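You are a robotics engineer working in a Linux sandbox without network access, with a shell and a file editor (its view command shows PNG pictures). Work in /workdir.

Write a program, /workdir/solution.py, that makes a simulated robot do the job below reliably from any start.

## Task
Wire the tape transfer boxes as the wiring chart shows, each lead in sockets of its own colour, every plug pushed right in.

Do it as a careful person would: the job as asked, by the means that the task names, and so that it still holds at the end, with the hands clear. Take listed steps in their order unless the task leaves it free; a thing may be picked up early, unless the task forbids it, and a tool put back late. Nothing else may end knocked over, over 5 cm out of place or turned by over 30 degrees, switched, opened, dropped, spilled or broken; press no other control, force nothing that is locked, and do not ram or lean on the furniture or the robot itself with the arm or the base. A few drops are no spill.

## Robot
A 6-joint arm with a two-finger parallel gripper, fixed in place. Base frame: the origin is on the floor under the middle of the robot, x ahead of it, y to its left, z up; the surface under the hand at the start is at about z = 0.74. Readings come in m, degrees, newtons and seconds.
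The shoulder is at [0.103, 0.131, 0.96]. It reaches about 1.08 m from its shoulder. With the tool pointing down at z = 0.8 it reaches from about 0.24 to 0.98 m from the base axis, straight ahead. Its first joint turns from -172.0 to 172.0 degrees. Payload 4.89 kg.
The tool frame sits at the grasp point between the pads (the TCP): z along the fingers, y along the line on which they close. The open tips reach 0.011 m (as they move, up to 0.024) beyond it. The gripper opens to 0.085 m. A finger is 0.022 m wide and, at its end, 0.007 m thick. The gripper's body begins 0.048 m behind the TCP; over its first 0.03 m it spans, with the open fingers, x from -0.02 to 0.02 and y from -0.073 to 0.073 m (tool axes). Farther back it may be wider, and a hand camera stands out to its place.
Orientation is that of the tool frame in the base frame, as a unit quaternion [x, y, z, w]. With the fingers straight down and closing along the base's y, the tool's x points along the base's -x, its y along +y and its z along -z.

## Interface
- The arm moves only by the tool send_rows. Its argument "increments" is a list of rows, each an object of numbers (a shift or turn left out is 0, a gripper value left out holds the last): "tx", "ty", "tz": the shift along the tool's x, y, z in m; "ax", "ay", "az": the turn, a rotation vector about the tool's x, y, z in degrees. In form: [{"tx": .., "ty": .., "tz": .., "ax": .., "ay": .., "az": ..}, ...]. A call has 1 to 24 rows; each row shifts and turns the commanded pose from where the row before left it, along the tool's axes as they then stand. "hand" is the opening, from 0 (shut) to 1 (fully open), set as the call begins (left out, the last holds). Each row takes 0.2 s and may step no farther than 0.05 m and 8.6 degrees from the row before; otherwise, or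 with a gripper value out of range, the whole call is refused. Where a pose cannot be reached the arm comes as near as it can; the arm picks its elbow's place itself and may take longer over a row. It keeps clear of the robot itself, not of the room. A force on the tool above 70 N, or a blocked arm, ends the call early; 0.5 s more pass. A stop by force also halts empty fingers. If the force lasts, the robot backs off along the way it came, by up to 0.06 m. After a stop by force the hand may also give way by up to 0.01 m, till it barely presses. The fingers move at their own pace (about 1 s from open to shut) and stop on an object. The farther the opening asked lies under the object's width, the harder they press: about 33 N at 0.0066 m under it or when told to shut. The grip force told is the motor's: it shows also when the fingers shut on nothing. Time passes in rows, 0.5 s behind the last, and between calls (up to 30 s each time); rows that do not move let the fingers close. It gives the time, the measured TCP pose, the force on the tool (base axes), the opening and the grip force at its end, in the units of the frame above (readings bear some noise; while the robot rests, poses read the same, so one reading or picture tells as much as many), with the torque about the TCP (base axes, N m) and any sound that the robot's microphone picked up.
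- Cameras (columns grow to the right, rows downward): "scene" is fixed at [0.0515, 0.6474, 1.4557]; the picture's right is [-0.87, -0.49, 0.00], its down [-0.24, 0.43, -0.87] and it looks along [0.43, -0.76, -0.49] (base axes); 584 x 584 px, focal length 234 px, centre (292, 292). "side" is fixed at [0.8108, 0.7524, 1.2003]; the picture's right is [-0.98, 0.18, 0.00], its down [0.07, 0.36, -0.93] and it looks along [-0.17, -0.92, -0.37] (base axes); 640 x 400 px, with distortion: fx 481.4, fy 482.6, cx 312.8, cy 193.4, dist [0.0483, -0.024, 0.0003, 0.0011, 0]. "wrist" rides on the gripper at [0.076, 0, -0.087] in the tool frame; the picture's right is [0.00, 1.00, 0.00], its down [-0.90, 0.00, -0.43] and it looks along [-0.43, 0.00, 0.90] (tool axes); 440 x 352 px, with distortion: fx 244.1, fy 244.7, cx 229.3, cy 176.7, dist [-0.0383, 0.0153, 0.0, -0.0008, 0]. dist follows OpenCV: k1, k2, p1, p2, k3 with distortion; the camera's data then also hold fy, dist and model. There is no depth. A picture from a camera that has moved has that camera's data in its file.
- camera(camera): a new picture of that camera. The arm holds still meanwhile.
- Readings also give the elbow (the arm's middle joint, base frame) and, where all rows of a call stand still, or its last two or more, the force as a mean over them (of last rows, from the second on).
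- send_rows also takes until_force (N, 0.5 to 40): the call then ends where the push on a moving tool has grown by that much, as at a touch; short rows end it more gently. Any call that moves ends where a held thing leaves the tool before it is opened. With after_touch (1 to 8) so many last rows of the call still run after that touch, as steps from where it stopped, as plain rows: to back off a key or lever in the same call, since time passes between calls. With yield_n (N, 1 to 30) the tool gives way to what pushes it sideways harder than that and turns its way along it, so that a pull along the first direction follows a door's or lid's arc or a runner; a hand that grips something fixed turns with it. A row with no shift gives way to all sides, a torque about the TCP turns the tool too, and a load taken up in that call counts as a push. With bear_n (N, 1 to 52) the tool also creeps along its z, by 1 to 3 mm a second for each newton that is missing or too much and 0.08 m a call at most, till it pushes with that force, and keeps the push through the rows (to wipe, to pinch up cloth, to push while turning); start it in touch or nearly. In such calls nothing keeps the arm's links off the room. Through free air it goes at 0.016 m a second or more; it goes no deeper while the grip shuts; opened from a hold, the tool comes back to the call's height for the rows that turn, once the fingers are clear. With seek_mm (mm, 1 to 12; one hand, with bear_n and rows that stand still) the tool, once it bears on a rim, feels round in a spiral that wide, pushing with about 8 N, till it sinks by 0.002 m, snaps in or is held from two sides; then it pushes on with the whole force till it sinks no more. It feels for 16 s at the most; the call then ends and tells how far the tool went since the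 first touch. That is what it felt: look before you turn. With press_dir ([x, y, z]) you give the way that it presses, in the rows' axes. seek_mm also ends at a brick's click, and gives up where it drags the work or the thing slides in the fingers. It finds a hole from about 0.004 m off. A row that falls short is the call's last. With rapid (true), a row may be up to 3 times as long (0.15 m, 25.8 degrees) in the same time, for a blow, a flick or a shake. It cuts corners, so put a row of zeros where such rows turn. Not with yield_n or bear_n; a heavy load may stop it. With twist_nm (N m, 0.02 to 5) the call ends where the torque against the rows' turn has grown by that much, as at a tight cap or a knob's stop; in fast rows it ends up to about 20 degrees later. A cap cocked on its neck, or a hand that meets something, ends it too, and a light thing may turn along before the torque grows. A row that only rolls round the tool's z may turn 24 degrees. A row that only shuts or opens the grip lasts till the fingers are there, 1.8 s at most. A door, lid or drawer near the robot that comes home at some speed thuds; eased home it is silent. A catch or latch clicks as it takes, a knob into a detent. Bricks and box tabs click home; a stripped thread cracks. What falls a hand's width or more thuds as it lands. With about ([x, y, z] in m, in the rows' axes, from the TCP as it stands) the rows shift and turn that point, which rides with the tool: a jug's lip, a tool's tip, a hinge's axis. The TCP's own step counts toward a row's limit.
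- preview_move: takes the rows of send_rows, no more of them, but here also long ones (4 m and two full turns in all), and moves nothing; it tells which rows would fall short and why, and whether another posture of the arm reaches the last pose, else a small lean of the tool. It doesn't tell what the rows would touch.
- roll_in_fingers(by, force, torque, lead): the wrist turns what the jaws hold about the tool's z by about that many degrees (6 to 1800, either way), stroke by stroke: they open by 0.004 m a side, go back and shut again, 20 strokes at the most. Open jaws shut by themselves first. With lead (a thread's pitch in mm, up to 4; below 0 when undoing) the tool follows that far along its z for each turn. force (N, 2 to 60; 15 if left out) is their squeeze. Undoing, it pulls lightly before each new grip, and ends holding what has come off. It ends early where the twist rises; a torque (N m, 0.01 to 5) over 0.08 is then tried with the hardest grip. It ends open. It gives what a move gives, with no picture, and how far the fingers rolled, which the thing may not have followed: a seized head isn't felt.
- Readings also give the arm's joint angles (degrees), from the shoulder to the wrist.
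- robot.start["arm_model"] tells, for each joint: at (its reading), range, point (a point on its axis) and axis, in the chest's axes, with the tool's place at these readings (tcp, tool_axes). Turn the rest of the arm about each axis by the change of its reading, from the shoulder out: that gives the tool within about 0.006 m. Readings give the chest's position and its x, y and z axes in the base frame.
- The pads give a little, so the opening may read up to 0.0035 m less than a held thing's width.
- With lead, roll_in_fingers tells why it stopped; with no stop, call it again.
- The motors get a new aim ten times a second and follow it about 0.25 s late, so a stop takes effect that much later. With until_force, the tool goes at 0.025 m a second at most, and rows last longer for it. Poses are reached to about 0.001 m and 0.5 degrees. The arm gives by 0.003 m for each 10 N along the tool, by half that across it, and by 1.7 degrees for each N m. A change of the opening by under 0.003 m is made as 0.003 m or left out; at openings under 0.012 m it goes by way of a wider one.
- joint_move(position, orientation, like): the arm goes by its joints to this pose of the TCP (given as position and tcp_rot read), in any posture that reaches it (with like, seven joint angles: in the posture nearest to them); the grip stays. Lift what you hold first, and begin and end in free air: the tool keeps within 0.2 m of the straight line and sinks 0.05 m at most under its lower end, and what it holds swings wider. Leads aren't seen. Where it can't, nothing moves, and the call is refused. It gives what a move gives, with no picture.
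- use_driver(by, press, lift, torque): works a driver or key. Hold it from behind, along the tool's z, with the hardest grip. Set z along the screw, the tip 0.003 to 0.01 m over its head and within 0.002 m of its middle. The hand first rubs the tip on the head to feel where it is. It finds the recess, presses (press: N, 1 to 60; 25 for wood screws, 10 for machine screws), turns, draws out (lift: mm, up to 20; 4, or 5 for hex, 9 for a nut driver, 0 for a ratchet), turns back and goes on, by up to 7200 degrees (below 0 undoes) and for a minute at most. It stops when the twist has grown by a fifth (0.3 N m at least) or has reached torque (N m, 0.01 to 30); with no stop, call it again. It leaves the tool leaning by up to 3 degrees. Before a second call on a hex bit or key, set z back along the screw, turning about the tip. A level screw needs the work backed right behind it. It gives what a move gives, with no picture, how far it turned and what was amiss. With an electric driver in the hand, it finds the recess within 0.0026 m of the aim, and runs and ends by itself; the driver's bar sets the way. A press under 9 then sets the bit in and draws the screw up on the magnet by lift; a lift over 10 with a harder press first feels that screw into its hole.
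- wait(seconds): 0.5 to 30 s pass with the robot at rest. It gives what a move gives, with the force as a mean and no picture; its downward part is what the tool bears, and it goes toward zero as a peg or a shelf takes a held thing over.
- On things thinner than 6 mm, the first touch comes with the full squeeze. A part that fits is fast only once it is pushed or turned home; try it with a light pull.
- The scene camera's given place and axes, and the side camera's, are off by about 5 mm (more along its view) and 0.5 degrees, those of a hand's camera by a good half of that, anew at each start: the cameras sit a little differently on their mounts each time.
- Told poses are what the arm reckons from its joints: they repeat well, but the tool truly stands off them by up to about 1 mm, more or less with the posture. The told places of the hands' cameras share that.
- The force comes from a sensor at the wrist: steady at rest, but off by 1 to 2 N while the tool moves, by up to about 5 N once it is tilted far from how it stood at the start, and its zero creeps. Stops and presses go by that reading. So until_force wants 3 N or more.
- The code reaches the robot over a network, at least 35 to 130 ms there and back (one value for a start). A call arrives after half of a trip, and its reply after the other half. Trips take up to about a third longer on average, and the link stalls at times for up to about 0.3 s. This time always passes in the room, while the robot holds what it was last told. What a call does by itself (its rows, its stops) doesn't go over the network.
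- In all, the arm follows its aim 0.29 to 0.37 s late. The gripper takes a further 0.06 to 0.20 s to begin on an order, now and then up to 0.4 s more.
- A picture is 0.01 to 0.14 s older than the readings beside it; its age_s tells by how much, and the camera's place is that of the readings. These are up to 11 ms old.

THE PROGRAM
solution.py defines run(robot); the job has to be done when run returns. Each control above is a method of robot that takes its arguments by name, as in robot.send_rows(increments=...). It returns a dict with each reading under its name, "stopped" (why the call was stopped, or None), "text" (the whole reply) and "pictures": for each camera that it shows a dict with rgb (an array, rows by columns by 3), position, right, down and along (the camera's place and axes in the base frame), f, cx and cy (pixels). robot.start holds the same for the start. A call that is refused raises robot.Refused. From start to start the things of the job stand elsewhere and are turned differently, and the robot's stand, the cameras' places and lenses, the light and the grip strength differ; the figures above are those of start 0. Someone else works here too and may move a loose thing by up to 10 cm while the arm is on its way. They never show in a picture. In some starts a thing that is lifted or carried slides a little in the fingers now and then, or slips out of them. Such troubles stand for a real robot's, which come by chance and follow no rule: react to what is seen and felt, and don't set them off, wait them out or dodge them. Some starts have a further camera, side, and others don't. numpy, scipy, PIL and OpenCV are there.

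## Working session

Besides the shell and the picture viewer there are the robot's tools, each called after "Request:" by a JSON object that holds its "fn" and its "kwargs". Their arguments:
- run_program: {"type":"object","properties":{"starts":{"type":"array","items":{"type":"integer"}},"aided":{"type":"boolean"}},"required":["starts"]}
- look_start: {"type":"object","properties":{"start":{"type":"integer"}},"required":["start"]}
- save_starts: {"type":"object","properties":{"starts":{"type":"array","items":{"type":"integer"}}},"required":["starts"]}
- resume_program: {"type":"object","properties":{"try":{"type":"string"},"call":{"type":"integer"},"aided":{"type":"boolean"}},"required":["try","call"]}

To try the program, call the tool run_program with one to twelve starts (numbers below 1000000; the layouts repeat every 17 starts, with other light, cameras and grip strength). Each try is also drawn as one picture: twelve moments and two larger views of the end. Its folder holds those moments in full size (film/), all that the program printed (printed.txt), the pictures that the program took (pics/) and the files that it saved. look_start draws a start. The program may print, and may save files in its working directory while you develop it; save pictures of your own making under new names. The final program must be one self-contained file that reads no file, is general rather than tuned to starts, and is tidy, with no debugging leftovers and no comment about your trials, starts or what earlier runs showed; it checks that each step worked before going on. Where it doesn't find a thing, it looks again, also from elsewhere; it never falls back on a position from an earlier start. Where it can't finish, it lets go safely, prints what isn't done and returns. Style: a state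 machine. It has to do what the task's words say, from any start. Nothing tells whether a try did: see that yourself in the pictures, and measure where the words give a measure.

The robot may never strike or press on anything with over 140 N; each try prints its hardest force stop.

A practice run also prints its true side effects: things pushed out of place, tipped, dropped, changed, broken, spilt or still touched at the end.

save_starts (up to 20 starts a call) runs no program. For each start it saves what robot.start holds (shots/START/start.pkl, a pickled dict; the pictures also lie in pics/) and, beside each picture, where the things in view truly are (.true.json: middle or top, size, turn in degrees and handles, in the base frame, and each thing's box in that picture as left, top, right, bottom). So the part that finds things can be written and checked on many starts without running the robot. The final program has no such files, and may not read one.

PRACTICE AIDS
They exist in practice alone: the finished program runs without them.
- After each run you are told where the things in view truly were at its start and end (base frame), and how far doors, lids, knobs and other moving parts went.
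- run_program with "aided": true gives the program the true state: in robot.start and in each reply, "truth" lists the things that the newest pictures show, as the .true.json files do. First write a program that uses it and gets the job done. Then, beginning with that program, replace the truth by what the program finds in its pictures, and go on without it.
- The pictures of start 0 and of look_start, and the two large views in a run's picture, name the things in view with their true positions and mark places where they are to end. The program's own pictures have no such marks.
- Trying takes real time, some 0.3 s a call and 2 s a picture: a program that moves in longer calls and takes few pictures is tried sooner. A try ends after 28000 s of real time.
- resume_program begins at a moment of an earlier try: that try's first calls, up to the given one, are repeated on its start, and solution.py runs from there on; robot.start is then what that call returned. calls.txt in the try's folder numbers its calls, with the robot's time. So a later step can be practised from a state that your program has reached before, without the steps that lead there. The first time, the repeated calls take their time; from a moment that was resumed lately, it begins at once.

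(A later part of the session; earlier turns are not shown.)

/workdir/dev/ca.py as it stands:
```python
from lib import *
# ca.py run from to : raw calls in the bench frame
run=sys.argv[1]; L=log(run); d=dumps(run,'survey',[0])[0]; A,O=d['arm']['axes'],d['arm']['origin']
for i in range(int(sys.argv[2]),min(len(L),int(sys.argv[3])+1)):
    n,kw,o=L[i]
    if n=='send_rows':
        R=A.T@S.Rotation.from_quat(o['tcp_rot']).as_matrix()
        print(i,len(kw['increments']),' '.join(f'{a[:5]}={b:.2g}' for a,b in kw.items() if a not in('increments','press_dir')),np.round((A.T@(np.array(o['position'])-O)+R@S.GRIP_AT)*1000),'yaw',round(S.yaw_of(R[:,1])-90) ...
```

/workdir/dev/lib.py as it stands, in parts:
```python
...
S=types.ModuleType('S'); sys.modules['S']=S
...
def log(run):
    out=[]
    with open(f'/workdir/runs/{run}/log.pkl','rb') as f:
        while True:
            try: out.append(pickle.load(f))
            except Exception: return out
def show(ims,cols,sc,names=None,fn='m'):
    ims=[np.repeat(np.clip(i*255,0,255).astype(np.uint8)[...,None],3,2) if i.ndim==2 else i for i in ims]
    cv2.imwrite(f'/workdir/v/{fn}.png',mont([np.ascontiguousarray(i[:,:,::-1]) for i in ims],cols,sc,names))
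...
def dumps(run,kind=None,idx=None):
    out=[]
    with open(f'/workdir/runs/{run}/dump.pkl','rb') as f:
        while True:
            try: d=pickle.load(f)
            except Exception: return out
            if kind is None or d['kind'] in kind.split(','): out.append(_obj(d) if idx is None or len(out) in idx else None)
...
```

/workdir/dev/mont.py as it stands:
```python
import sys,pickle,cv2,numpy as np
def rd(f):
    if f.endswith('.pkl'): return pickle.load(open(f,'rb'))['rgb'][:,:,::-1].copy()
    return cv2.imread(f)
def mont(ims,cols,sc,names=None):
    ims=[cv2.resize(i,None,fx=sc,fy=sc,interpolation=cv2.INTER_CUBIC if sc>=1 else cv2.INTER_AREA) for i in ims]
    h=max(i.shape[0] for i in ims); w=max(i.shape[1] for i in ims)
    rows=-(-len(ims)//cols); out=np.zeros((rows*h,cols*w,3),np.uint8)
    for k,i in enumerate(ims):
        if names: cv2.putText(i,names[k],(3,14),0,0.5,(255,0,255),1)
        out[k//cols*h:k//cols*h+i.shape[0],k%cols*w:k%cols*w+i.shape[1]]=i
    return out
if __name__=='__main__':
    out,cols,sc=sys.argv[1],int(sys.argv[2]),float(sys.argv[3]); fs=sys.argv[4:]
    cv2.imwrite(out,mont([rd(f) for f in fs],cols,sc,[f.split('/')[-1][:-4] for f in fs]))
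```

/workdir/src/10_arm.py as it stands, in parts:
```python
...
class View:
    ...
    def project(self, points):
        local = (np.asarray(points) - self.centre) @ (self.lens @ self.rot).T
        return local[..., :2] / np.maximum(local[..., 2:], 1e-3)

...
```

View /workdir/v/m.png

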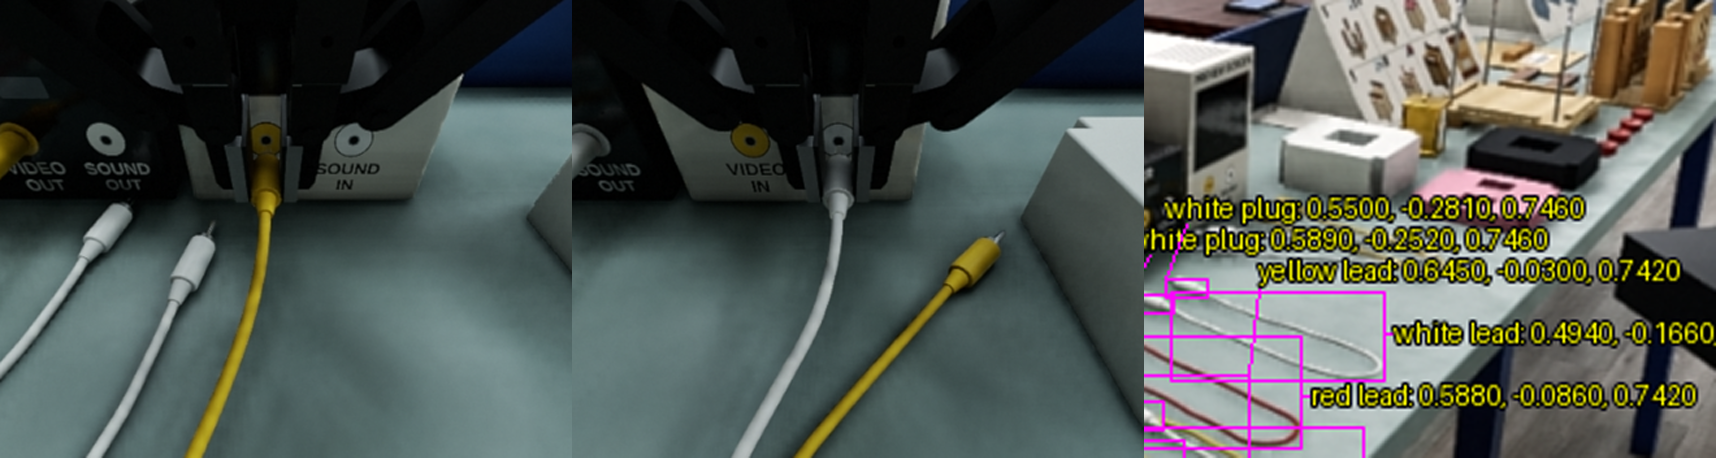

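```bash
cd /workdir/dev; cat > ps.py <<'E'
from lib import *
R=[]
for r in sorted(glob.glob(f'/workdir/runs/{sys.argv[1]}*')):
    run=r.split('/')[-1]; L=log(run); d=dumps(run,'survey',[0])[0]; A,O=d['arm']['axes'],d['arm']['origin']; so=d['job']['sockets']
    for i,(n,kw,o) in enumerate(L):
        if kw.get('yield_n') and kw['until_force']<37:
            Rm=A.T@S.Rotation.from_quat(o['tcp_rot']).as_matrix(); p=A.T@(np.array(o['position'])-O)+Rm@S.GRIP_AT; k=np.argmin(abs(so[:,1]-p[1]))
            o0=L[i-1][2]; R0=A.T@S.Rotation.from_quat(o0['tcp_rot']).as_matrix()
            R.append((int(run.split('t')[-1]),k,(p[0]-so[k][0])*1000+28.5,-(A.T@o['contact_force'])[0],(A.T@o['wrist_torque'])[1],np.degrees(np.arcsin(R0[0,2])),np.degrees(np.arcsin(Rm[0,2])),bool(o['stopped']),'snap' in str(o.get('heard')),so[k][0]*1000))
R=np.array(R,float)
print('start k depth F torque tilt0 tilt stopped snap sockx')
for r in R[R[:,1]>13]: print(' '.join(f'{x:.1f}' if j in(2,4,5,6,9) else f'{x:.0f}' for j,x in enumerate(r)))
o=R[R[:,1]<14]; print(len(o)); print(np.percentile(o[:,2:7],[0,5,50,95,100],axis=0),o[:,7:9].mean(0))
E
python ps.py 017
```

```text
start k depth F torque tilt0 tilt stopped snap sockx
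40 14 16.1 46 -3.5 19.8 20.5 0 1 -0.0
40 15 15.8 23 1.2 20.0 20.4 0 1 0.0
40 14 16.0 18 -0.1 19.6 20.5 0 1 -0.0
43 14 16.6 15 -0.2 19.9 21.4 0 1 0.0
43 15 15.2 25 -0.8 19.7 20.4 0 1 0.2
44 14 14.9 1 -0.2 19.6 19.9 1 1 0.1
44 15 15.8 22 1.0 19.9 20.4 0 1 0.1
45 15 17.0 22 0.7 19.7 21.2 0 1 0.1
45 14 17.5 -3 -0.2 19.7 21.4 1 1 0.0
47 14 13.6 3 -0.0 20.3 19.5 1 0 0.1
47 15 17.5 6 -0.6 20.3 21.3 1 1 0.0
48 15 16.7 1 -0.1 19.6 21.8 1 1 0.3
48 14 11.1 4 -0.7 17.7 18.7 1 0 0.2
49 15 16.8 7 -2.0 19.8 20.8 1 1 0.0
49 14 16.5 1 -0.1 19.8 20.7 1 1 -0.0
50 15 17.1 12 -0.1 19.8 21.3 0 1 0.0
50 14 17.0 -1 -0.3 20.1 21.3 1 1 0.2
112
[[ 9.798 16.051  0.092 18.046 16.045]
 [13.161 18.588  0.17  19.424 17.569]
 [14.811 24.04   0.343 19.793 18.597]
 [16.561 28.097  0.533 20.217 19.249]
 [17.093 29.418  0.622 25.84  24.47 ]] [0.    0.982]
```

```bash
cd /workdir; python dev/lg.py 017_start45 6 7 v | cut -c1-220 | grep -v "^leads\|^doubt"; cd dev; python ca.py 017_start45 196 200;  python ca.py 017_start45 210 223; python - <<'E'
from lib import *
D=dumps('017_start45','inspect',[6,7]); ims=[]
for d in D[6:8]:
    for v in d['views']:
        im=v.rgb.copy(); cv2.circle(im,tuple(np.rint(v.project(d['job']['plug'].centre)).astype(int).tolist()),14,(255,0,255),1); ims.append(im)
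ims.append(dumps('017_start45','grip')[0]['views'][0].rgb)
show(ims,3,1)
E
```

```text
--- 6
survey 345 186
moves ((0.2 y 469 0 0 a) (1.75 y 149 4 0 q) (1.98 r 61 8 0 q) (2.2 w -216 13 0 q) (2.29 w -266 15 1 q) (2.77 r 14 11 2 q))
plug yellow [-199.39 469.17 14.8 ] 75.6 8.146 ([-197.66 474.48 13.76] 81.08 8.688 0.06377)
--- 7
survey 369.2 200
moves ((0.71 y 469 0 0 a) (1.75 y 149 4 0 q) (1.99 r 61 8 0 q) (2.21 w -216 13 0 q) (2.29 w -266 15 1 q) (2.78 y 112 9 1 q))
plug yellow [-199.07 468.51 16.14] 75.57 7.89 ([-202.34 467.57 17.31] 81.54 9.037 0.3744)
grasp False False 0.024 0.9256 0 [-199.07 468.51 16.14] 0 75.57
touch False -5.323 [-0.35 0.22 -6.12]
grip 0 25.9 [-0. 0.14 5.8 ]
197 19 hand=0.28 [-196.  471.  101.] yaw 0 [ 0.  -0.6  0.8] [0.1 0.  0. ] 23.9 None 
199 5 hand=0.28 [-197.  426.   87.] yaw 0 [0.6 1.3 2. ] [-0.3  0.1  0. ] 23.9 None 
211 18 hand=0.28 [-191.  457.  113.] yaw 0 [ 0.2 -0.6  0.7] [0.1 0.  0. ] 23.9 None 
213 5 hand=0.28 [-190.  411.   99.] yaw 0 [0.6 1.3 2.2] [-0.4  0.   0. ] 23.9 None 
215 5 hand=0.28 [-191.  379.   61.] yaw 0 [1.4 2.3 4.5] [-0.7  0.1  0.2] 23.9 None 
217 12 hand=0.28 [-200.  469.   62.] yaw 76 [-0.1 -0.1  1.7] [-0.1 -0.  -0. ] 23.9 None 
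218 9 until=5 [-199.  469.   24.] yaw 76 [-0.   0.1  1.8] [-0.1  0.   0. ] 23.9 None 
219 5 until=3 [-200.  469.   10.] yaw 76 [0.4 0.7 1.9] [-0.2  0.1  0. ] 23.9 None 
220 1  [-200.  469.   11.] yaw 76 [0.1 0.5 1.6] [-0.1  0.   0. ] 23.9 None 
221 1 hand=0 [-199.  469.   14.] yaw 76 [-0.   0.1  5.8] [-0.2 -0.  -0. ] 0.0 None 
223 1 hand=0.094 [-199.  468.   14.] yaw 76 [0.3 0.7 1.3] [-0.2  0.1  0. ] 7.9 None 
```

View /workdir/v/m.png

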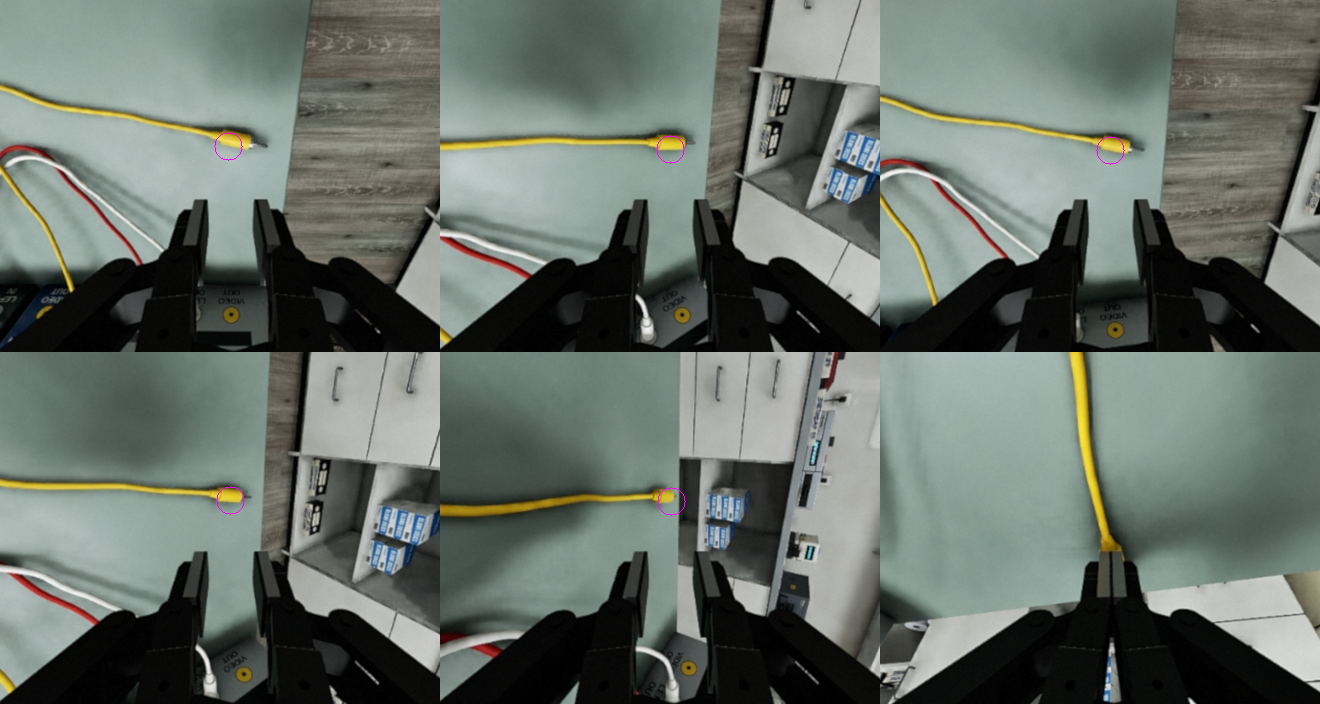

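```bash
cd /workdir && wc -l src/*.py dev/rec.py && cat build.sh && cat src/00_head.py src/10_arm.py
```

```text
   81 src/00_head.py
  231 src/10_arm.py
  110 src/20_bench.py
   44 src/30_chart.py
  339 src/40_leads.py
  280 src/50_plan.py
  373 src/60_job.py
   36 dev/rec.py
 1494 total
#!/bin/bash
cd /workdir; cat src/*.py dev/rec.py $1 > solution.py; python -m py_compile solution.py && rm -rf __pycache__
"""Wire the tape transfer boxes as the wiring chart shows.

All planning is done in the bench frame: x into the boxes (0 on their fronts),
y to the left along them, z up from the bench top. Lengths are in metres and
angles in degrees.
"""
import collections
import functools
import itertools
from dataclasses import dataclass, replace

import cv2
import numpy as np
from scipy.optimize import least_squares
from scipy.spatial.distance import cdist
from scipy.spatial.transform import Rotation, Slerp

AHEAD, LEFT, UP = np.eye(3)
YELLOW, WHITE, RED = COLOURS = ("yellow", "white", "red")

# The row of boxes: sockets from left to right, and their places along the row.
BENCH_TOP = 0.74
BENCH_FRONT, BENCH_LEFT, BENCH_RIGHT = -0.35, 0.52, -0.385
BOX_HEIGHT, SCREEN_HEIGHT, SCREEN_FROM = 0.095, 0.17, -0.205
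CHART_X = 0.135
SOCKET_Z = 0.040
HOLE_SEEN_LOW = 0.002                       # seen from above, a hole looks this much lower
SOCKET_COLOURS = (YELLOW, WHITE, RED, YELLOW, YELLOW, WHITE, RED, WHITE, RED,
                  YELLOW, WHITE, RED, YELLOW, WHITE, YELLOW, WHITE)
SOCKET_Y = np.array([471, 427, 383, 299, 255, 193, 149, 105, 61,
                     0, -44, -88, -132, -176, -256, -300]) / 1000

# A lead. Places on a plug are measured from the middle of its body towards its pin.
PLUG_TIP, PLUG_SHOULDER, PLUG_TAIL, PLUG_RADIUS = 0.0285, -0.013, -0.0215, 0.006
PIN_DEPTH = 0.014
CORD_LENGTH, CORD_RADIUS = 0.416, 0.002
STRIDE = 0.006

# The hand, in the tool frame.
MAX_OPENING, READY_OPENING = 0.085, 0.024
GRIP_AT = np.array([0.0, 0.0, 0.0215])      # where the middle of a held plug is
PRESS_AT = np.array([-0.01, 0.0, 0.015])    # where the fingers' edges meet a plug's shoulder
FINGERTIPS = np.array([(x, y, 0.024) for x in (-0.011, 0.011) for y in (-0.016, 0.016)])
GRIP_TILT, PRESS_TILT, MAX_YAW = 20.0, 10.0, 115.0
STIFFNESS = 2700.0                          # of the arm, in N/m
CAMERA_AT = np.array([0.076, 0.0, -0.087])
CAMERA_PITCH = 25.5


def unit(v):
    return v / np.maximum(np.linalg.norm(v, axis=-1, keepdims=True), 1e-12)


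def heading(yaw):
    return np.array([np.cos(np.radians(yaw)), np.sin(np.radians(yaw)), 0.0])


def yaw_of(v):
    return float(np.degrees(np.arctan2(v[1], v[0])))


def wrap(angle):
    return (angle + 180.0) % 360.0 - 180.0


def path_lengths(path):
    return np.r_[0, np.cumsum(np.linalg.norm(np.diff(path, axis=0), axis=1))]


def along_path(path, lengths):
    return np.stack([np.interp(lengths, path_lengths(path), values) for values in path.T], -1)


def turn(axis, angle):
    return cv2.Rodrigues(np.asarray(axis, float) * np.radians(angle))[0]


def tool_axes(yaw, tilt=0.0, roll=0.0):
    """The hand faces `yaw`, leans back by `tilt` and to its right by `roll`."""
    down = np.diag([-1.0, 1.0, -1.0])
    return turn(UP, yaw) @ turn(AHEAD, roll) @ turn(LEFT, -tilt) @ down


# ---------------------------------------------------------------- arm and camera

class Kinematics:
    """Tells which poses (base frame) the arm reaches."""

    def __init__(self, start):
        model = start["arm_model"]
        axes, origin = np.array(start["chest axes"]).T, np.array(start["chest position"])
        self.home, self.limits = np.radians(model["at"]), np.radians(model["range"])
        self.points = np.array(model["point"]) @ axes.T + origin
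        self.axes = np.array(model["axis"]) @ axes.T
        self.tcp = axes @ model["tcp"] + origin
        self.tool = axes @ np.array(model["tool_axes"]).T

    def forward(self, joints):
        rot, shift, axes, points = np.eye(3), np.zeros(3), [], []
        for axis, point, angle in zip(self.axes, self.points, joints - self.home):
            axes.append(rot @ axis)
            points.append(rot @ point + shift)
            step = cv2.Rodrigues(axis * angle)[0]
            shift, rot = shift + rot @ (point - step @ point), rot @ step
        return rot @ self.tcp + shift, rot @ self.tool, np.array(axes), np.array(points)

    def elbow_bend(self, position, rot):
        """The elbow's bend at this pose, or 0 if the pose is out of reach."""
        joints = self.home.copy()
        for _ in range(30):
            tcp, tool, axes, points = self.forward(joints)
            error = np.r_[position - tcp, 0.3 * cv2.Rodrigues(rot @ tool.T)[0].ravel()]
            if np.linalg.norm(error) < 3e-4:
                return float(np.degrees(joints[3]))
            jac = np.r_[np.cross(axes, tcp - points).T, 0.3 * axes.T]
            step = jac.T @ np.linalg.solve(jac @ jac.T + 1e-4 * np.eye(6), error)
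            joints = np.clip(joints + step * min(1.0, 0.4 / np.abs(step).max()), *self.limits.T)
        return 0.0


def hand_fits(position, rot):
    """Whether the hand at this pose keeps off the boxes and the things right of the leads."""
    corners = [(0.011, 0.019, 0.024), (0.011, 0.026, -0.014), (0.014, 0.044, -0.028), (0.02, 0.06, -0.048),
               (0.02, 0.06, -0.078), (0.044, 0.02, -0.08), (0.049, 0.02, -0.11), (0.04, 0.04, -0.12), (0.049, 0.02, -0.15)]
    points = [(a * x, b * y, z) for x, y, z in corners for a in (-1, 1) for b in (-1, 1)]
    x, y, z = (position + np.array(points + [CAMERA_AT + (0.02, b * 0.03, 0) for b in (-1, 1)]) @ rot.T).T
    return not np.any((x > -0.003) & (z < np.where(y < SCREEN_FROM, SCREEN_HEIGHT, BOX_HEIGHT))
                      | (y < BENCH_RIGHT) & (z < 0.05))


def holding(point, rot):
    """Where the hand is with its pads round `point` and its fingertips a plug's radius lower."""
    return point - rot @ GRIP_AT - (((FINGERTIPS - GRIP_AT) @ rot[2]).min() + PLUG_RADIUS) * UP


class View:
    """A wrist picture, freed of distortion, with its camera's pose in the bench frame."""

    def __init__(self, picture):
        self.lens = np.array([[picture["f"], 0, picture["cx"]],
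                              [0, picture.get("fy", picture["f"]), picture["cy"]], [0, 0, 1]], float)
        raw = np.ascontiguousarray(picture["rgb"])
        maps = cv2.initUndistortRectifyMap(self.lens, np.array(picture.get("dist", np.zeros(5)), float),
                                           None, self.lens, raw.shape[1::-1], cv2.CV_32FC1)
        self.rgb = cv2.remap(raw, *maps, cv2.INTER_LANCZOS4, borderMode=cv2.BORDER_REPLICATE)
        u, _, vt = np.linalg.svd(np.array([picture[k] for k in ("right", "down", "along")], float))
        self.rot = self.told_rot = u @ vt
        self.centre = self.told_centre = np.array(picture["position"], float)

    def place(self, axes, origin, mount):
        """Express the pose in the frame (axes, origin), with the mount's error taken out."""
        self.rot = cv2.Rodrigues(mount[:3])[0] @ self.told_rot @ axes
        self.centre = axes.T @ (self.told_centre + mount[3:] @ self.told_rot - origin)
        return self

    def project(self, points):
        local = (np.asarray(points) - self.centre) @ (self.lens @ self.rot).T
        return local[..., :2] / np.maximum(local[..., 2:], 1e-3)

    def on_plane(self, pixels, axis, level):
        """Where the pixels' rays meet the plane on which coordinate `axis` is `level`."""
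        rays = np.insert(np.asarray(pixels, float), 2, 1.0, axis=-1) @ np.linalg.inv(self.lens).T @ self.rot
        return self.centre + rays * ((level - self.centre[axis]) / rays[..., axis, None])

    def clear(self, pixels):
        """Which pixels lie in the picture and are not hidden by the hand."""
        u, v = np.moveaxis(pixels, -1, 0)
        height, width = self.rgb.shape[:2]
        x, y = np.abs(u - self.lens[0, 2]) / self.lens[0, 0], (v - self.lens[1, 2]) / self.lens[1, 1]
        hidden = (y > 0.05) & (x > 0.06) & (x < 0.23 + 0.7 * (y - 0.05)) | (y > 0.3)
        return (u > 1) & (v > 1) & (u < width - 2) & (v < height - 2) & ~hidden

    def resample(self, points, image=None):
        """The picture, or a map made from it, as seen at a grid of points."""
        return cv2.remap(self.rgb if image is None else image, self.project(points).astype(np.float32), None,
                         cv2.INTER_CUBIC, borderMode=cv2.BORDER_REPLICATE)


class Arm:
    """Moves the tool in the bench frame and keeps track of the commanded pose."""

    def __init__(self, robot):
        self.robot, self.reply = robot, robot.start
        self.kinematics = Kinematics(robot.start)
        self.axes, self.origin = np.eye(3), np.array([0.0, 0.0, BENCH_TOP])
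        self.mount = np.zeros(6)
        self.sounds = collections.Counter()
        self.sync()

    @property
    def position(self):
        return self.axes.T @ (np.array(self.reply["position"]) - self.origin)

    @property
    def rot(self):
        return self.axes.T @ Rotation.from_quat(self.reply["tcp_rot"]).as_matrix()

    @property
    def force(self):
        return self.axes.T @ np.array(self.reply["contact_force"])

    @property
    def opening(self):
        return self.reply["opening"]

    def sync(self):
        self.aim, self.aim_rot = self.position, self.rot

    def stands_at(self, position, rot):
        return np.linalg.norm(self.position - position) < 0.003 and np.linalg.norm(self.rot - rot) < 0.06

    def set_frame(self, axes, origin):
        self.aim = axes.T @ (self.axes @ self.aim + self.origin - origin)
        self.aim_rot = axes.T @ self.axes @ self.aim_rot
        self.axes, self.origin = axes, origin

    def bend(self, position, rot):
        return self.kinematics.elbow_bend(self.axes @ position + self.origin, self.axes @ rot)

    def rows_to(self, position, rot, step, swing):
        """Rows of a straight move from the commanded pose, which they advance."""
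        twist = Rotation.from_matrix(self.aim_rot.T @ rot).as_rotvec(degrees=True)
        count = int(np.ceil(max(np.linalg.norm(position - self.aim) / step, np.linalg.norm(twist) / swing, 1e-9)))
        rows = []
        for i in range(count):
            axes = self.aim_rot @ Rotation.from_rotvec(twist * i / count, degrees=True).as_matrix()
            values = np.r_[axes.T @ (position - self.aim), twist] / count
            rows.append(dict(zip(("tx", "ty", "tz", "ax", "ay", "az"), map(float, values))))
        self.aim, self.aim_rot = np.array(position, float), rot
        return rows

    def send(self, rows, opening=None, **options):
        """Run the rows; True if nothing stopped them."""
        if opening is not None:
            options["hand"] = float(np.clip(opening / MAX_OPENING, 0, 1))
        for first in range(0, len(rows), 24):
            self.reply = self.robot.send_rows(increments=rows[first:first + 24], **options)
            self.sounds.update(sound for sound in ("snap", "pop") if sound in str(self.reply.get("heard")))
            if self.reply["stopped"]:
                break
        if self.reply["stopped"] or not rows[-1]:
            self.sync()
        return not self.reply["stopped"]

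    def set_opening(self, opening):
        self.send([{}], opening)

    def move(self, *poses, step=0.045, swing=8.0, rest=0, **options):
        """Go through the poses, each a position or a pair (position, axes)."""
        rows = []
        for pose in poses:
            position, rot = pose if isinstance(pose, tuple) else (pose, self.aim_rot)
            rows += self.rows_to(position, rot, step, swing)
        return self.send(rows + [{}] * rest, **options)

    def venture(self, way, retreat, **options):
        """Follow a way; True if nothing held the hand. Else ease off, and with `retreat` go all the way back."""
        poses = [(self.aim, self.aim_rot)]
        for pose in way:
            poses.append(pose if isinstance(pose, tuple) else (pose, poses[-1][1]))
        if self.move(*poses[1:], **options) and np.linalg.norm(self.force) < options["until_force"]:
            return True
        points = np.array([position for position, _ in poses])
        gaps = np.linalg.norm(points - self.aim, axis=1)
        passed = int(np.argmin(gaps[:-1] + gaps[1:] - np.diff(path_lengths(points))))
        self.move(self.aim + min(0.012, gaps[passed]) * unit(points[passed] - self.aim), step=0.004, rest=1)
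        for pose in poses[passed::-1] if retreat else ():
            self.move(pose, **options)
        return False

    def push(self, distance, force):
        """Push towards the boxes, giving way sideways, and ease off again."""
        if self.move(self.aim + distance * AHEAD, step=0.002, until_force=force, yield_n=1.5):
            self.sync()
        reached, felt = self.position, -self.force[0]
        self.move(self.aim - (0.0005 + felt / STIFFNESS) * AHEAD, step=0.004, rest=1)
        return reached, felt

    def travel(self, position, rot, **options):
        """Go to a pose above the cords, and round the boxes where they are in the way."""
        between = Slerp([0, 1], Rotation.from_matrix([self.aim_rot, rot]))
        if all(hand_fits(self.aim + t * (position - self.aim), between(t).as_matrix()) for t in np.linspace(0.1, 0.9, 9)):
            return self.move((position, rot), **options)
        start, end = (np.array([min(p[0], -0.08), p[1], max(p[2], 0.11)]) for p in (self.aim, position))
        return self.move(start, (end, rot), position, **options)

    def view(self, picture=None):
        picture = picture or self.robot.camera(camera="wrist")["pictures"]["wrist"]
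        return View(picture).place(self.axes, self.origin, self.mount)

    def reaches(self, position, rot):
        return self.bend(position, rot) > 22

    def viewpoint(self, target, distance, yaw, pitch, slant):
        rot = turn(AHEAD, slant) @ tool_axes(yaw, pitch - CAMERA_PITCH)
        return target - distance * (rot @ turn(LEFT, -CAMERA_PITCH) @ UP) - rot @ CAMERA_AT, rot

    def look_at(self, target, distance, yaw, pitch, slants=(0,)):
        """Views of `target`, from `pitch` behind the vertical and each of `slants` to the right of it.

        Where that is out of reach, they slant further to the robot's side.
        """
        outward = np.sign(target[1] + (self.axes.T @ self.origin)[1])
        for extra in range(0, 55, 5):
            poses = [self.viewpoint(np.array(target), distance, yaw, pitch, slant + outward * extra) for slant in slants]
            if all(self.reaches(*pose) for pose in poses):
                break
        views = []
        for pose in poses:
            self.travel(*pose, rest=1, opening=READY_OPENING)
            views.append(self.view())
        return views
```

```bash
cd /workdir && cat src/60_job.py
```

```text
# ---------------------------------------------------------------- the job

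class Job:
    """The state machine. Each state is a method that returns the next state, or None at the end."""

    MAX_ROUNDS = 70

    def __init__(self, robot):
        self.robot, self.arm = robot, Arm(robot)
        self.sockets = np.c_[np.zeros(len(SOCKET_Y)), SOCKET_Y, np.full(len(SOCKET_Y), SOCKET_Z)]
        self.chart, self.leads, self.tints = None, [], []
        self.seated = {}                        # socket -> plug
        self.unsure = set()                     # sockets whose plugs may not be right in
        self.setbacks = []                      # (plug as it lay, place of the grasp) for each try
        self.levels = [0.0]                     # heights at which the fingers felt the bench top
        self.counts = collections.Counter()     # how often things were tried
        self.plug = self.socket = self.grasp = self.held_at = self.held_axis = self.roll = None
        self.coming = []                        # (weight, balls) of the cords yet to be laid

    def run(self):
        state = self.locate
        while state:
            note(state.__name__, self.arm.reply["time"], self.robot.n)
            try:
                state = state()
            except self.robot.Refused as refusal:
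                print(f"A move was refused: {refusal}")
                self.arm.sync()
                state = self.let_go if self.may_try("refused", 3) else self.finish if state != self.finish else None

    def may_try(self, what, limit):
        self.counts[what] += 1
        return self.counts[what] <= limit

    def tried(self, plug):
        """The places at which the plug was taken in vain as it now lies."""
        return [point for earlier, point in self.setbacks if plug.same_as(earlier)]

    def set_back(self, plug, point):
        self.setbacks.append((Plug(plug.colour, plug.centre, plug.axis), point))

    # -- getting to know the bench

    def locate(self):
        """Find the row of sockets."""
        arm = self.arm
        arm.set_frame(np.eye(3), BENCH_TOP * UP)
        home = np.array(self.robot.start["position"]) - arm.origin
        fit = None if self.counts["measure"] else match_socket_row(arm.view(self.robot.start["pictures"]["wrist"]))
        for back, yaw in itertools.product((0, 0.1), (0, -50, 50, -100, 100)):
            if fit:
                break
            arm.move((home - back * heading(yaw), tool_axes(yaw, 20)), rest=1)
            fit = match_socket_row(arm.view())
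        if not fit:
            return self.finish
        arm.set_frame(turn(UP, fit[2]), np.r_[fit[1], BENCH_TOP])
        return self.measure

    def measure(self):
        """Measure the sockets from near by, with more views until most of them are seen twice."""
        if not self.may_try("measure", 2):
            return self.finish
        views = []
        for shift, side in ((0.0, 1), (0.04, -1), (-0.04, 1)):
            for y, yaw, pitch, distance in ((0.44, 25, 50, 0.22), (0.35, -15, 62, 0.2), (0.18, 25, 42, 0.22),
                                            (0.03, -25, 55, 0.2), (-0.13, 25, 60, 0.22), (-0.23, -20, 45, 0.22)):
                views += self.arm.look_at((0, y + shift, 0.05), distance, side * yaw, pitch)
            for _ in range(2):
                self.sockets, sightings = survey_sockets(self.arm, views, self.sockets)
            note('cal', self.arm.origin * 1000, self.arm.mount * 1000, sightings)
            if np.count_nonzero(sightings > 1) >= 11 and sightings[:3].sum() > 2 and sightings[-3:].sum() > 2:
                return self.read
        self.arm.move(self.arm.aim * (0, 1, 0) + (-0.15, 0, 0.3))
        return self.locate

    def read(self):
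        """Read the wiring chart, from other places too where that fails."""
        for y, distance, pitch in ((0.11, 0.39, 86), (0.09, 0.43, 78), (0.13, 0.36, 82), (0.11, 0.46, 70), (0.07, 0.39, 90)):
            self.chart = read_chart(self.arm.look_at((CHART_X, y, 0.26), distance, 0, pitch)[0])
            note('chart', self.chart)
            if self.chart:
                return self.survey
        return self.finish

    def look_along(self, x, ys, distance, pitch, slants=(0,)):
        """Add a row of views along the bench, starting at the nearer end."""
        for y in sorted(ys, reverse=bool(self.arm.aim[1] > np.mean(ys))):
            self.tints += map(Tints, self.arm.look_at((x, y, 0), distance, 0, pitch, slants))

    def make_out_leads(self):
        volume = Volume(self.tints)
        for k in range(len(self.sockets)):
            plug = plug_in(self.sockets, k)
            surprise = volume.shows(plug, 1) < 0.35 if k in self.seated else volume.shows(plug, 0) > 0.5
            if surprise and self.may_try(("surprise", k), 2):
                self.seated.setdefault(k, plug)
                self.unsure.add(k)
        return find_leads(self.tints, volume, self.seated, self.chart, self.leads, lambda plug: len(self.tried(plug)) > 6)

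    def survey(self):
        """Look over the whole bench and find the leads; where in doubt, look more closely."""
        if not self.may_try("survey", self.MAX_ROUNDS):
            return self.finish
        self.tints = []
        self.look_along(-0.025, np.linspace(-0.27, 0.41, 5), 0.43, 17)
        leads = self.make_out_leads() if self.leads else []
        doubtful = [lead.cord[:, 1] for lead in leads if lead.doubtful]
        if doubtful or len(leads) < len(self.chart):
            note('doubt', show_leads(leads))
            span = np.concatenate(doubtful) if len(leads) == len(self.chart) else SOCKET_Y
            self.look_along(-0.2, (-0.2, 0.07, 0.34), 0.36, 5)
            if self.leads:
                places = [y for y in np.linspace(-0.33, 0.47, 9) if span.min() - 0.06 < y < span.max() + 0.06]
                self.look_along(-0.035, places or [0.0], 0.26, 26, (-18, 18))
            leads = self.make_out_leads()
        self.leads = leads
        dump('survey', [tint.view for tint in self.tints], self)
        return self.plan

    # -- choosing and taking a plug

    def plan(self):
        """Choose the move that leaves the other loose plugs free to be taken."""
        if self.arm.sounds.pop("pop", 0):
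            self.unsure.update(self.seated)
        if self.unsure:
            return self.press
        if len(self.seated) == len(self.sockets):
            return self.finish
        grasps = {plug: choose_grasp(self.arm, plug, self.leads, self.tried(plug))
                  for lead in self.leads for plug in lead.loose}
        grasps |= {plug: Grasp(plug, -0.002, plug.at(-0.002), 0.0, 2 * self.counts["unplug", k], square=True)
                   for k, plug in self.seated.items()}
        moves = [move for move in open_moves(self.leads, self.chart, self.sockets) if grasps[move.plug]]
        if not moves:
            return self.survey if self.may_try(("no move", len(self.seated)), 3) else self.finish
        for move in moves:
            weigh_move(move, self.leads, self.sockets, grasps)
            move.cost += 0.2 * len(self.tried(move.plug)) + 0.5 * self.counts["miss", move.socket]
        moves.sort(key=lambda move: move.cost)
        note('moves', [(round(m.cost, 2), m.plug.colour[0], round(m.plug.centre[1] * 1000), m.socket, len(m.buried), 'c' if grasps[m.plug].on_cord else 'q' if grasps[m.plug].square else 'a') for m in moves[:6]])
        move = moves[0]
        self.plug, self.socket = move.plug, move.socket
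        if move.buried and grasps[move.plug].square and self.may_try(("make way", move.socket), 3):
            self.plug, self.socket = move.buried[0], None
        self.coming = [(2.0, move.cord), (1.0, move.final_cord)] if self.socket is None else []
        own = min((other for other in moves if other.plug is self.plug), key=lambda other: other.cost, default=move).socket
        self.coming += [(0.4, likely_cord(plug_in(self.sockets, i), plug_in(self.sockets, j))) for i, j in self.chart
                        if own not in (i, j) and not (i in self.seated and j in self.seated)]
        self.grasp = grasps[self.plug]
        if self.plug.socket is not None:
            return self.unplug
        return self.take if self.grasp.on_cord else self.inspect

    def inspect(self):
        """Measure the chosen plug from near by, and settle how to take it."""
        plug, tried = self.plug, self.tried(self.plug)
        target = np.array([min(plug.centre[0] + 0.025, -0.02), plug.centre[1], plug.centre[2]])
        views = self.arm.look_at(target, 0.23, 0, 22, (-28, 0, 28)) if tried else self.arm.look_at(target, 0.215, 0, 30, (-16, 16))
        others = [other for lead in self.leads for other in lead.plugs if other is not plug and other.score]
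        found = fit_plug([Tints(view) for view in views], plug.colour, plug.centre, [plug.yaw], others, (-0.004, 0, 0.004))
        dump('inspect', views, self, found)
        note('plug', plug.colour, plug.centre * 1000, plug.yaw, plug.pitch, found and (found.centre * 1000, found.yaw, found.pitch, found.score))
        if found and found.score > 0.6 and found.same_as(plug):
            plug.centre, plug.axis = found.centre, found.axis
            self.grasp = choose_grasp(self.arm, plug, self.leads, tried)
        elif tried:
            self.grasp.square = False
        else:
            self.grasp = None
        if self.grasp:
            return self.take
        self.set_back(plug, plug.centre)
        return self.survey

    def take(self):
        """Come down on the plug, feel for the bench top, and shut the fingers."""
        arm, grasp = self.arm, self.grasp
        note('grasp', grasp.square, grasp.on_cord, grasp.opening, grasp.cost, self.socket, grasp.point * 1000, grasp.along * 1000, grasp.yaw)
        self.set_back(grasp.plug, grasp.point)
        position = holding(grasp.point, grasp.rot)
        above = position + (0.062 - grasp.point[2]) * UP
        arm.travel(above, grasp.rot, opening=grasp.opening, rest=1)
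        if not arm.stands_at(above, grasp.rot) or not arm.move(position + 0.008 * UP, step=0.005, until_force=5, rest=1):
            note('blocked', (arm.position - position) * 1000, arm.force, arm.reply['stopped'])
            return self.let_go
        touched = not arm.move(position - 0.006 * UP, step=0.003, until_force=3)
        level = arm.position[2] - position[2] + 0.0008
        note('touch', touched, level * 1000, (arm.position - position) * 1000)
        if touched and grasp.square:
            self.levels.append(level)
        grasp.square &= touched and abs(level - np.median(self.levels[:-1] or [0])) < (0.0015 if len(self.levels) > 4 else 0.0024)
        arm.move(np.r_[position[:2], arm.aim[2] + (0.0008 if grasp.on_cord else 0.0015)])
        arm.set_opening(0)
        note('grip', arm.opening * 1000, arm.reply['finger_force'], arm.force)
        if not grasp.square: dump('grip', [arm.view()], self)
        if not (0.0012 < arm.opening < 0.0095 if grasp.on_cord else 0.005 < arm.opening < 0.019):
            return self.let_go
        grasp.square &= 0.0105 < arm.opening < 0.0135
        self.held_axis = unit(arm.rot.T @ np.cross(arm.rot @ LEFT, UP) * (1, 0, 1))
        self.held_at = arm.rot.T @ (grasp.point - arm.position) * (1, 0, 1) - grasp.along * self.held_axis
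        note('held', self.held_at * 1000, self.held_axis)
        return self.carry if grasp.square and self.socket is not None else self.shift

    def unplug(self):
        """Take a seated plug and pull it out, so as to put it into the lead's other socket."""
        arm, k = self.arm, self.plug.socket
        self.counts["unplug", k] += 1
        self.held_axis = tool_axes(0, GRIP_TILT).T @ AHEAD
        self.held_at = GRIP_AT - self.grasp.along * self.held_axis
        roll = self.upright_enough(lambda roll: self.socket_pose(k, 0.022, roll))
        position, self.grasp.rot = self.socket_pose(k, PIN_DEPTH, roll)
        arm.travel(position + 0.035 * UP, self.grasp.rot, opening=READY_OPENING, rest=1)
        if not arm.move(position, step=0.005, until_force=5, rest=1):
            return self.let_go
        arm.set_opening(0)
        pulled = arm.move(position - 0.028 * AHEAD, step=0.002, until_force=38, rest=1)
        note('unplugged', k, pulled, arm.opening * 1000, arm.force, dict(arm.sounds))
        dump('grip', [arm.view()], self)
        if not (arm.sounds.pop("pop", 0) and pulled and arm.opening > 0.0105):
            self.unsure.add(k)
            return self.let_go
        self.seated.pop(k).socket = None
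        return self.carry

    def way_out(self):
        """The first place to go to with the held plug: back from the boxes, or from under a cord."""
        arm, plug = self.arm, self.plug
        if arm.aim[2] > 0.05:
            return arm.aim - max(arm.aim[0] + 0.06, 0) * AHEAD
        balls = obstacles(self.leads, plug)
        roofed = crosses(plug.at(np.linspace(self.grasp.along, PLUG_TIP, 8)), balls[balls[:, 2] > plug.centre[2]], 0.004)
        return arm.aim + 0.004 * UP - roofed * (PLUG_TIP - self.grasp.along) * heading(plug.yaw)

    def shift(self):
        """Lay the held plug down where it is free, or draw it there by its cord."""
        arm, grasp = self.arm, self.grasp
        avoided = [plug.centre for plug, _ in self.setbacks[-8:] if plug.colour == grasp.plug.colour]
        shift = choose_shift(arm, grasp, self.leads, self.coming, avoided)
        note('spot', shift.plug.centre * 1000, round(shift.plug.yaw), shift.blocked)
        rot = turn(UP, shift.swing) @ grasp.rot
        position = holding(shift.point, rot)
        low = [arm.aim + 0.007 * UP, (position + 0.009 * UP, rot)]
        if grasp.on_cord:
            moved = arm.venture(low, False, step=0.002, until_force=6)
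        elif not shift.blocked and arm.aim[2] < 0.05:
            moved = arm.venture(low, False, step=0.005, swing=4, until_force=9)
        else:
            out, high = self.way_out(), position + 0.05 * UP
            way = [out, np.r_[out[:2], max(out[2], high[2])], (high, rot), position + 0.009 * UP]
            moved = arm.venture(way, True, step=0.005, swing=4, until_force=9)
        note('shifted', None if moved else 'snag', arm.opening * 1000)
        arm.move(np.r_[arm.aim[:2], position[2] - 0.005], step=0.003, until_force=3)
        arm.move(arm.aim + 0.001 * UP)
        if moved:
            grasp.plug.centre, grasp.plug.axis = shift.plug.centre, shift.plug.axis
        return self.let_go

    def let_go(self):
        """Open the fingers and lift them clear."""
        arm = self.arm
        arm.set_opening(min(arm.opening + 0.008, READY_OPENING))
        arm.move(arm.aim + 0.012 * UP, np.r_[arm.aim[:2], 0.11] - 0.01 * AHEAD, step=0.03)
        return self.press if self.unsure else self.survey

    # -- plugging it in

    def upright_enough(self, pose):
        """The least roll of the hand at which the arm reaches `pose(roll)`."""
        return next((roll for roll in range(0, 45, 5) if self.arm.reaches(*pose(roll))), 45)

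    def socket_pose(self, k, depth, roll):
        """The pose in which the held plug's pin is `depth` inside socket `k`."""
        pitch = np.degrees(np.arcsin((tool_axes(0, GRIP_TILT) @ self.held_axis)[2]))
        rot = tool_axes(0, GRIP_TILT - pitch, roll)
        return self.sockets[k] + (depth - PLUG_TIP) * AHEAD - rot @ self.held_at, rot

    def depth(self):
        return (self.arm.position + self.arm.rot @ (self.held_at + PLUG_TIP * self.held_axis) - self.sockets[self.socket])[0]

    def carry(self):
        """Carry the plug over the other leads, to just before its socket."""
        arm = self.arm
        self.roll = self.upright_enough(lambda roll: self.socket_pose(self.socket, 0.022, roll))
        position, rot = self.socket_pose(self.socket, -0.02, self.roll)
        out, over = self.way_out(), position + 0.028 * UP
        risen = np.array([min(out[0], over[0]), out[1], over[2]])
        turned = np.array([np.clip(risen[0], -0.09, over[0]), over[1], over[2]])
        way = [out, out + 0.011 * UP, risen, (turned, rot), over, position, position + 0.014 * AHEAD]
        arrived = arm.venture(way, True, step=0.005, swing=4, until_force=9, rest=2)
        note('carried', arrived, self.roll, arm.opening * 1000, arm.force, arm.reply['stopped'])
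        dump('front', [arm.view()], self)
        if arm.opening < 0.009:
            return self.let_go
        return self.insert if arrived else self.shift

    def insert(self):
        """Put the pin into the hole and push it home."""
        arm, snaps = self.arm, self.arm.sounds["snap"]
        entered = arm.move(self.socket_pose(self.socket, 0.0068, self.roll), step=0.002, until_force=9)
        self.report('enter')
        if self.depth() < (0.0035 if entered else 0.0046):
            arm.send([{}] * 10, bear_n=12, seek_mm=5, press_dir=[float(v) for v in arm.aim_rot.T @ AHEAD])
            self.report('seek')
        if self.depth() > 0.0035:
            r = arm.push(0.0215 - self.depth(), 27)
            self.report('push'); note('   felt', r[1], (r[0] - arm.position) * 1000)
        if arm.sounds["snap"] == snaps and self.depth() < 0.006:
            self.counts["miss", self.socket] += 1
            return self.shift
        self.seated[self.socket] = plug_in(self.sockets, self.socket)
        self.plug.centre, self.plug.axis = self.seated[self.socket].centre, AHEAD
        if arm.sounds["snap"] == snaps:
            self.unsure.add(self.socket)
        return self.let_go

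    def press(self):
        """Push on the shoulder of a plug that may not be right in, and feel how deep it sits."""
        def pose(depth, roll):
            rot = tool_axes(0, PRESS_TILT, roll)
            return self.sockets[k] + (depth - PLUG_TIP + PLUG_SHOULDER) * AHEAD - rot @ PRESS_AT, rot

        arm, snaps, k = self.arm, self.arm.sounds["snap"], min(self.unsure)
        roll = self.upright_enough(lambda roll: pose(0.03, roll))
        behind, rot = pose(0.0, roll)
        arm.travel(behind + 0.035 * UP, rot, opening=0.02, rest=1)
        home = False
        if arm.move(behind, step=0.005, until_force=5, rest=1):
            arm.set_opening(0.0085)
            touched = not arm.move(pose(PIN_DEPTH + 0.005, roll), step=0.002, until_force=8)
            home = touched and (arm.position - behind)[0] > PIN_DEPTH - 0.0035
            self.report2('contact')
            if touched and not home:
                arm.push(0.022, 38)
                home = arm.sounds["snap"] > snaps or (arm.position - behind)[0] > PIN_DEPTH - 0.0025
                self.report2('pressed')
        note('press', k, 'home', home, 'snap', arm.sounds["snap"] > snaps)
        if home:
            self.unsure.remove(k)
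        elif not self.may_try(("press", k), 2):
            self.unsure.remove(k)
            del self.seated[k], self.counts["press", k]
        arm.move(arm.aim - 0.003 * AHEAD)
        return self.let_go

    def report(self, what):
        arm = self.arm
        tip = arm.position + arm.rot @ (self.held_at + PLUG_TIP * self.held_axis) - self.sockets[self.socket]
        note(' ', what, self.socket, 'tip', tip * 1000, 'F', arm.force, 'open', arm.opening * 1000, str(arm.reply['stopped'])[:45], dict(arm.sounds))

    def report2(self, what):
        arm = self.arm
        note(' ', what, (arm.position + arm.rot @ PRESS_AT - self.sockets[min(self.unsure)]) * 1000, 'F', arm.force, 'open', arm.opening * 1000, str(arm.reply['stopped'])[:45], dict(arm.sounds))

    def finish(self):
        """Take the hand away, and tell what isn't done."""
        arm = self.arm
        arm.move(np.r_[min(arm.aim[0], -0.1), arm.aim[1], 0.25] if self.chart else arm.aim + 0.03 * UP, rest=1)
        left = [k + 1 for k in range(len(self.sockets)) if k not in self.seated or k in self.unsure]
        if not self.chart:
            print("Not done: the sockets and the wiring chart could not be made out; nothing is plugged in.")
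        elif left:
            print(f"Not done: sockets {left}, counted from the left, have no plug pushed right in.")
        else:
            print("Done: all leads are plugged in as the chart shows.")
        note('done', left)


def run(robot):
    Job(robot).run()
```

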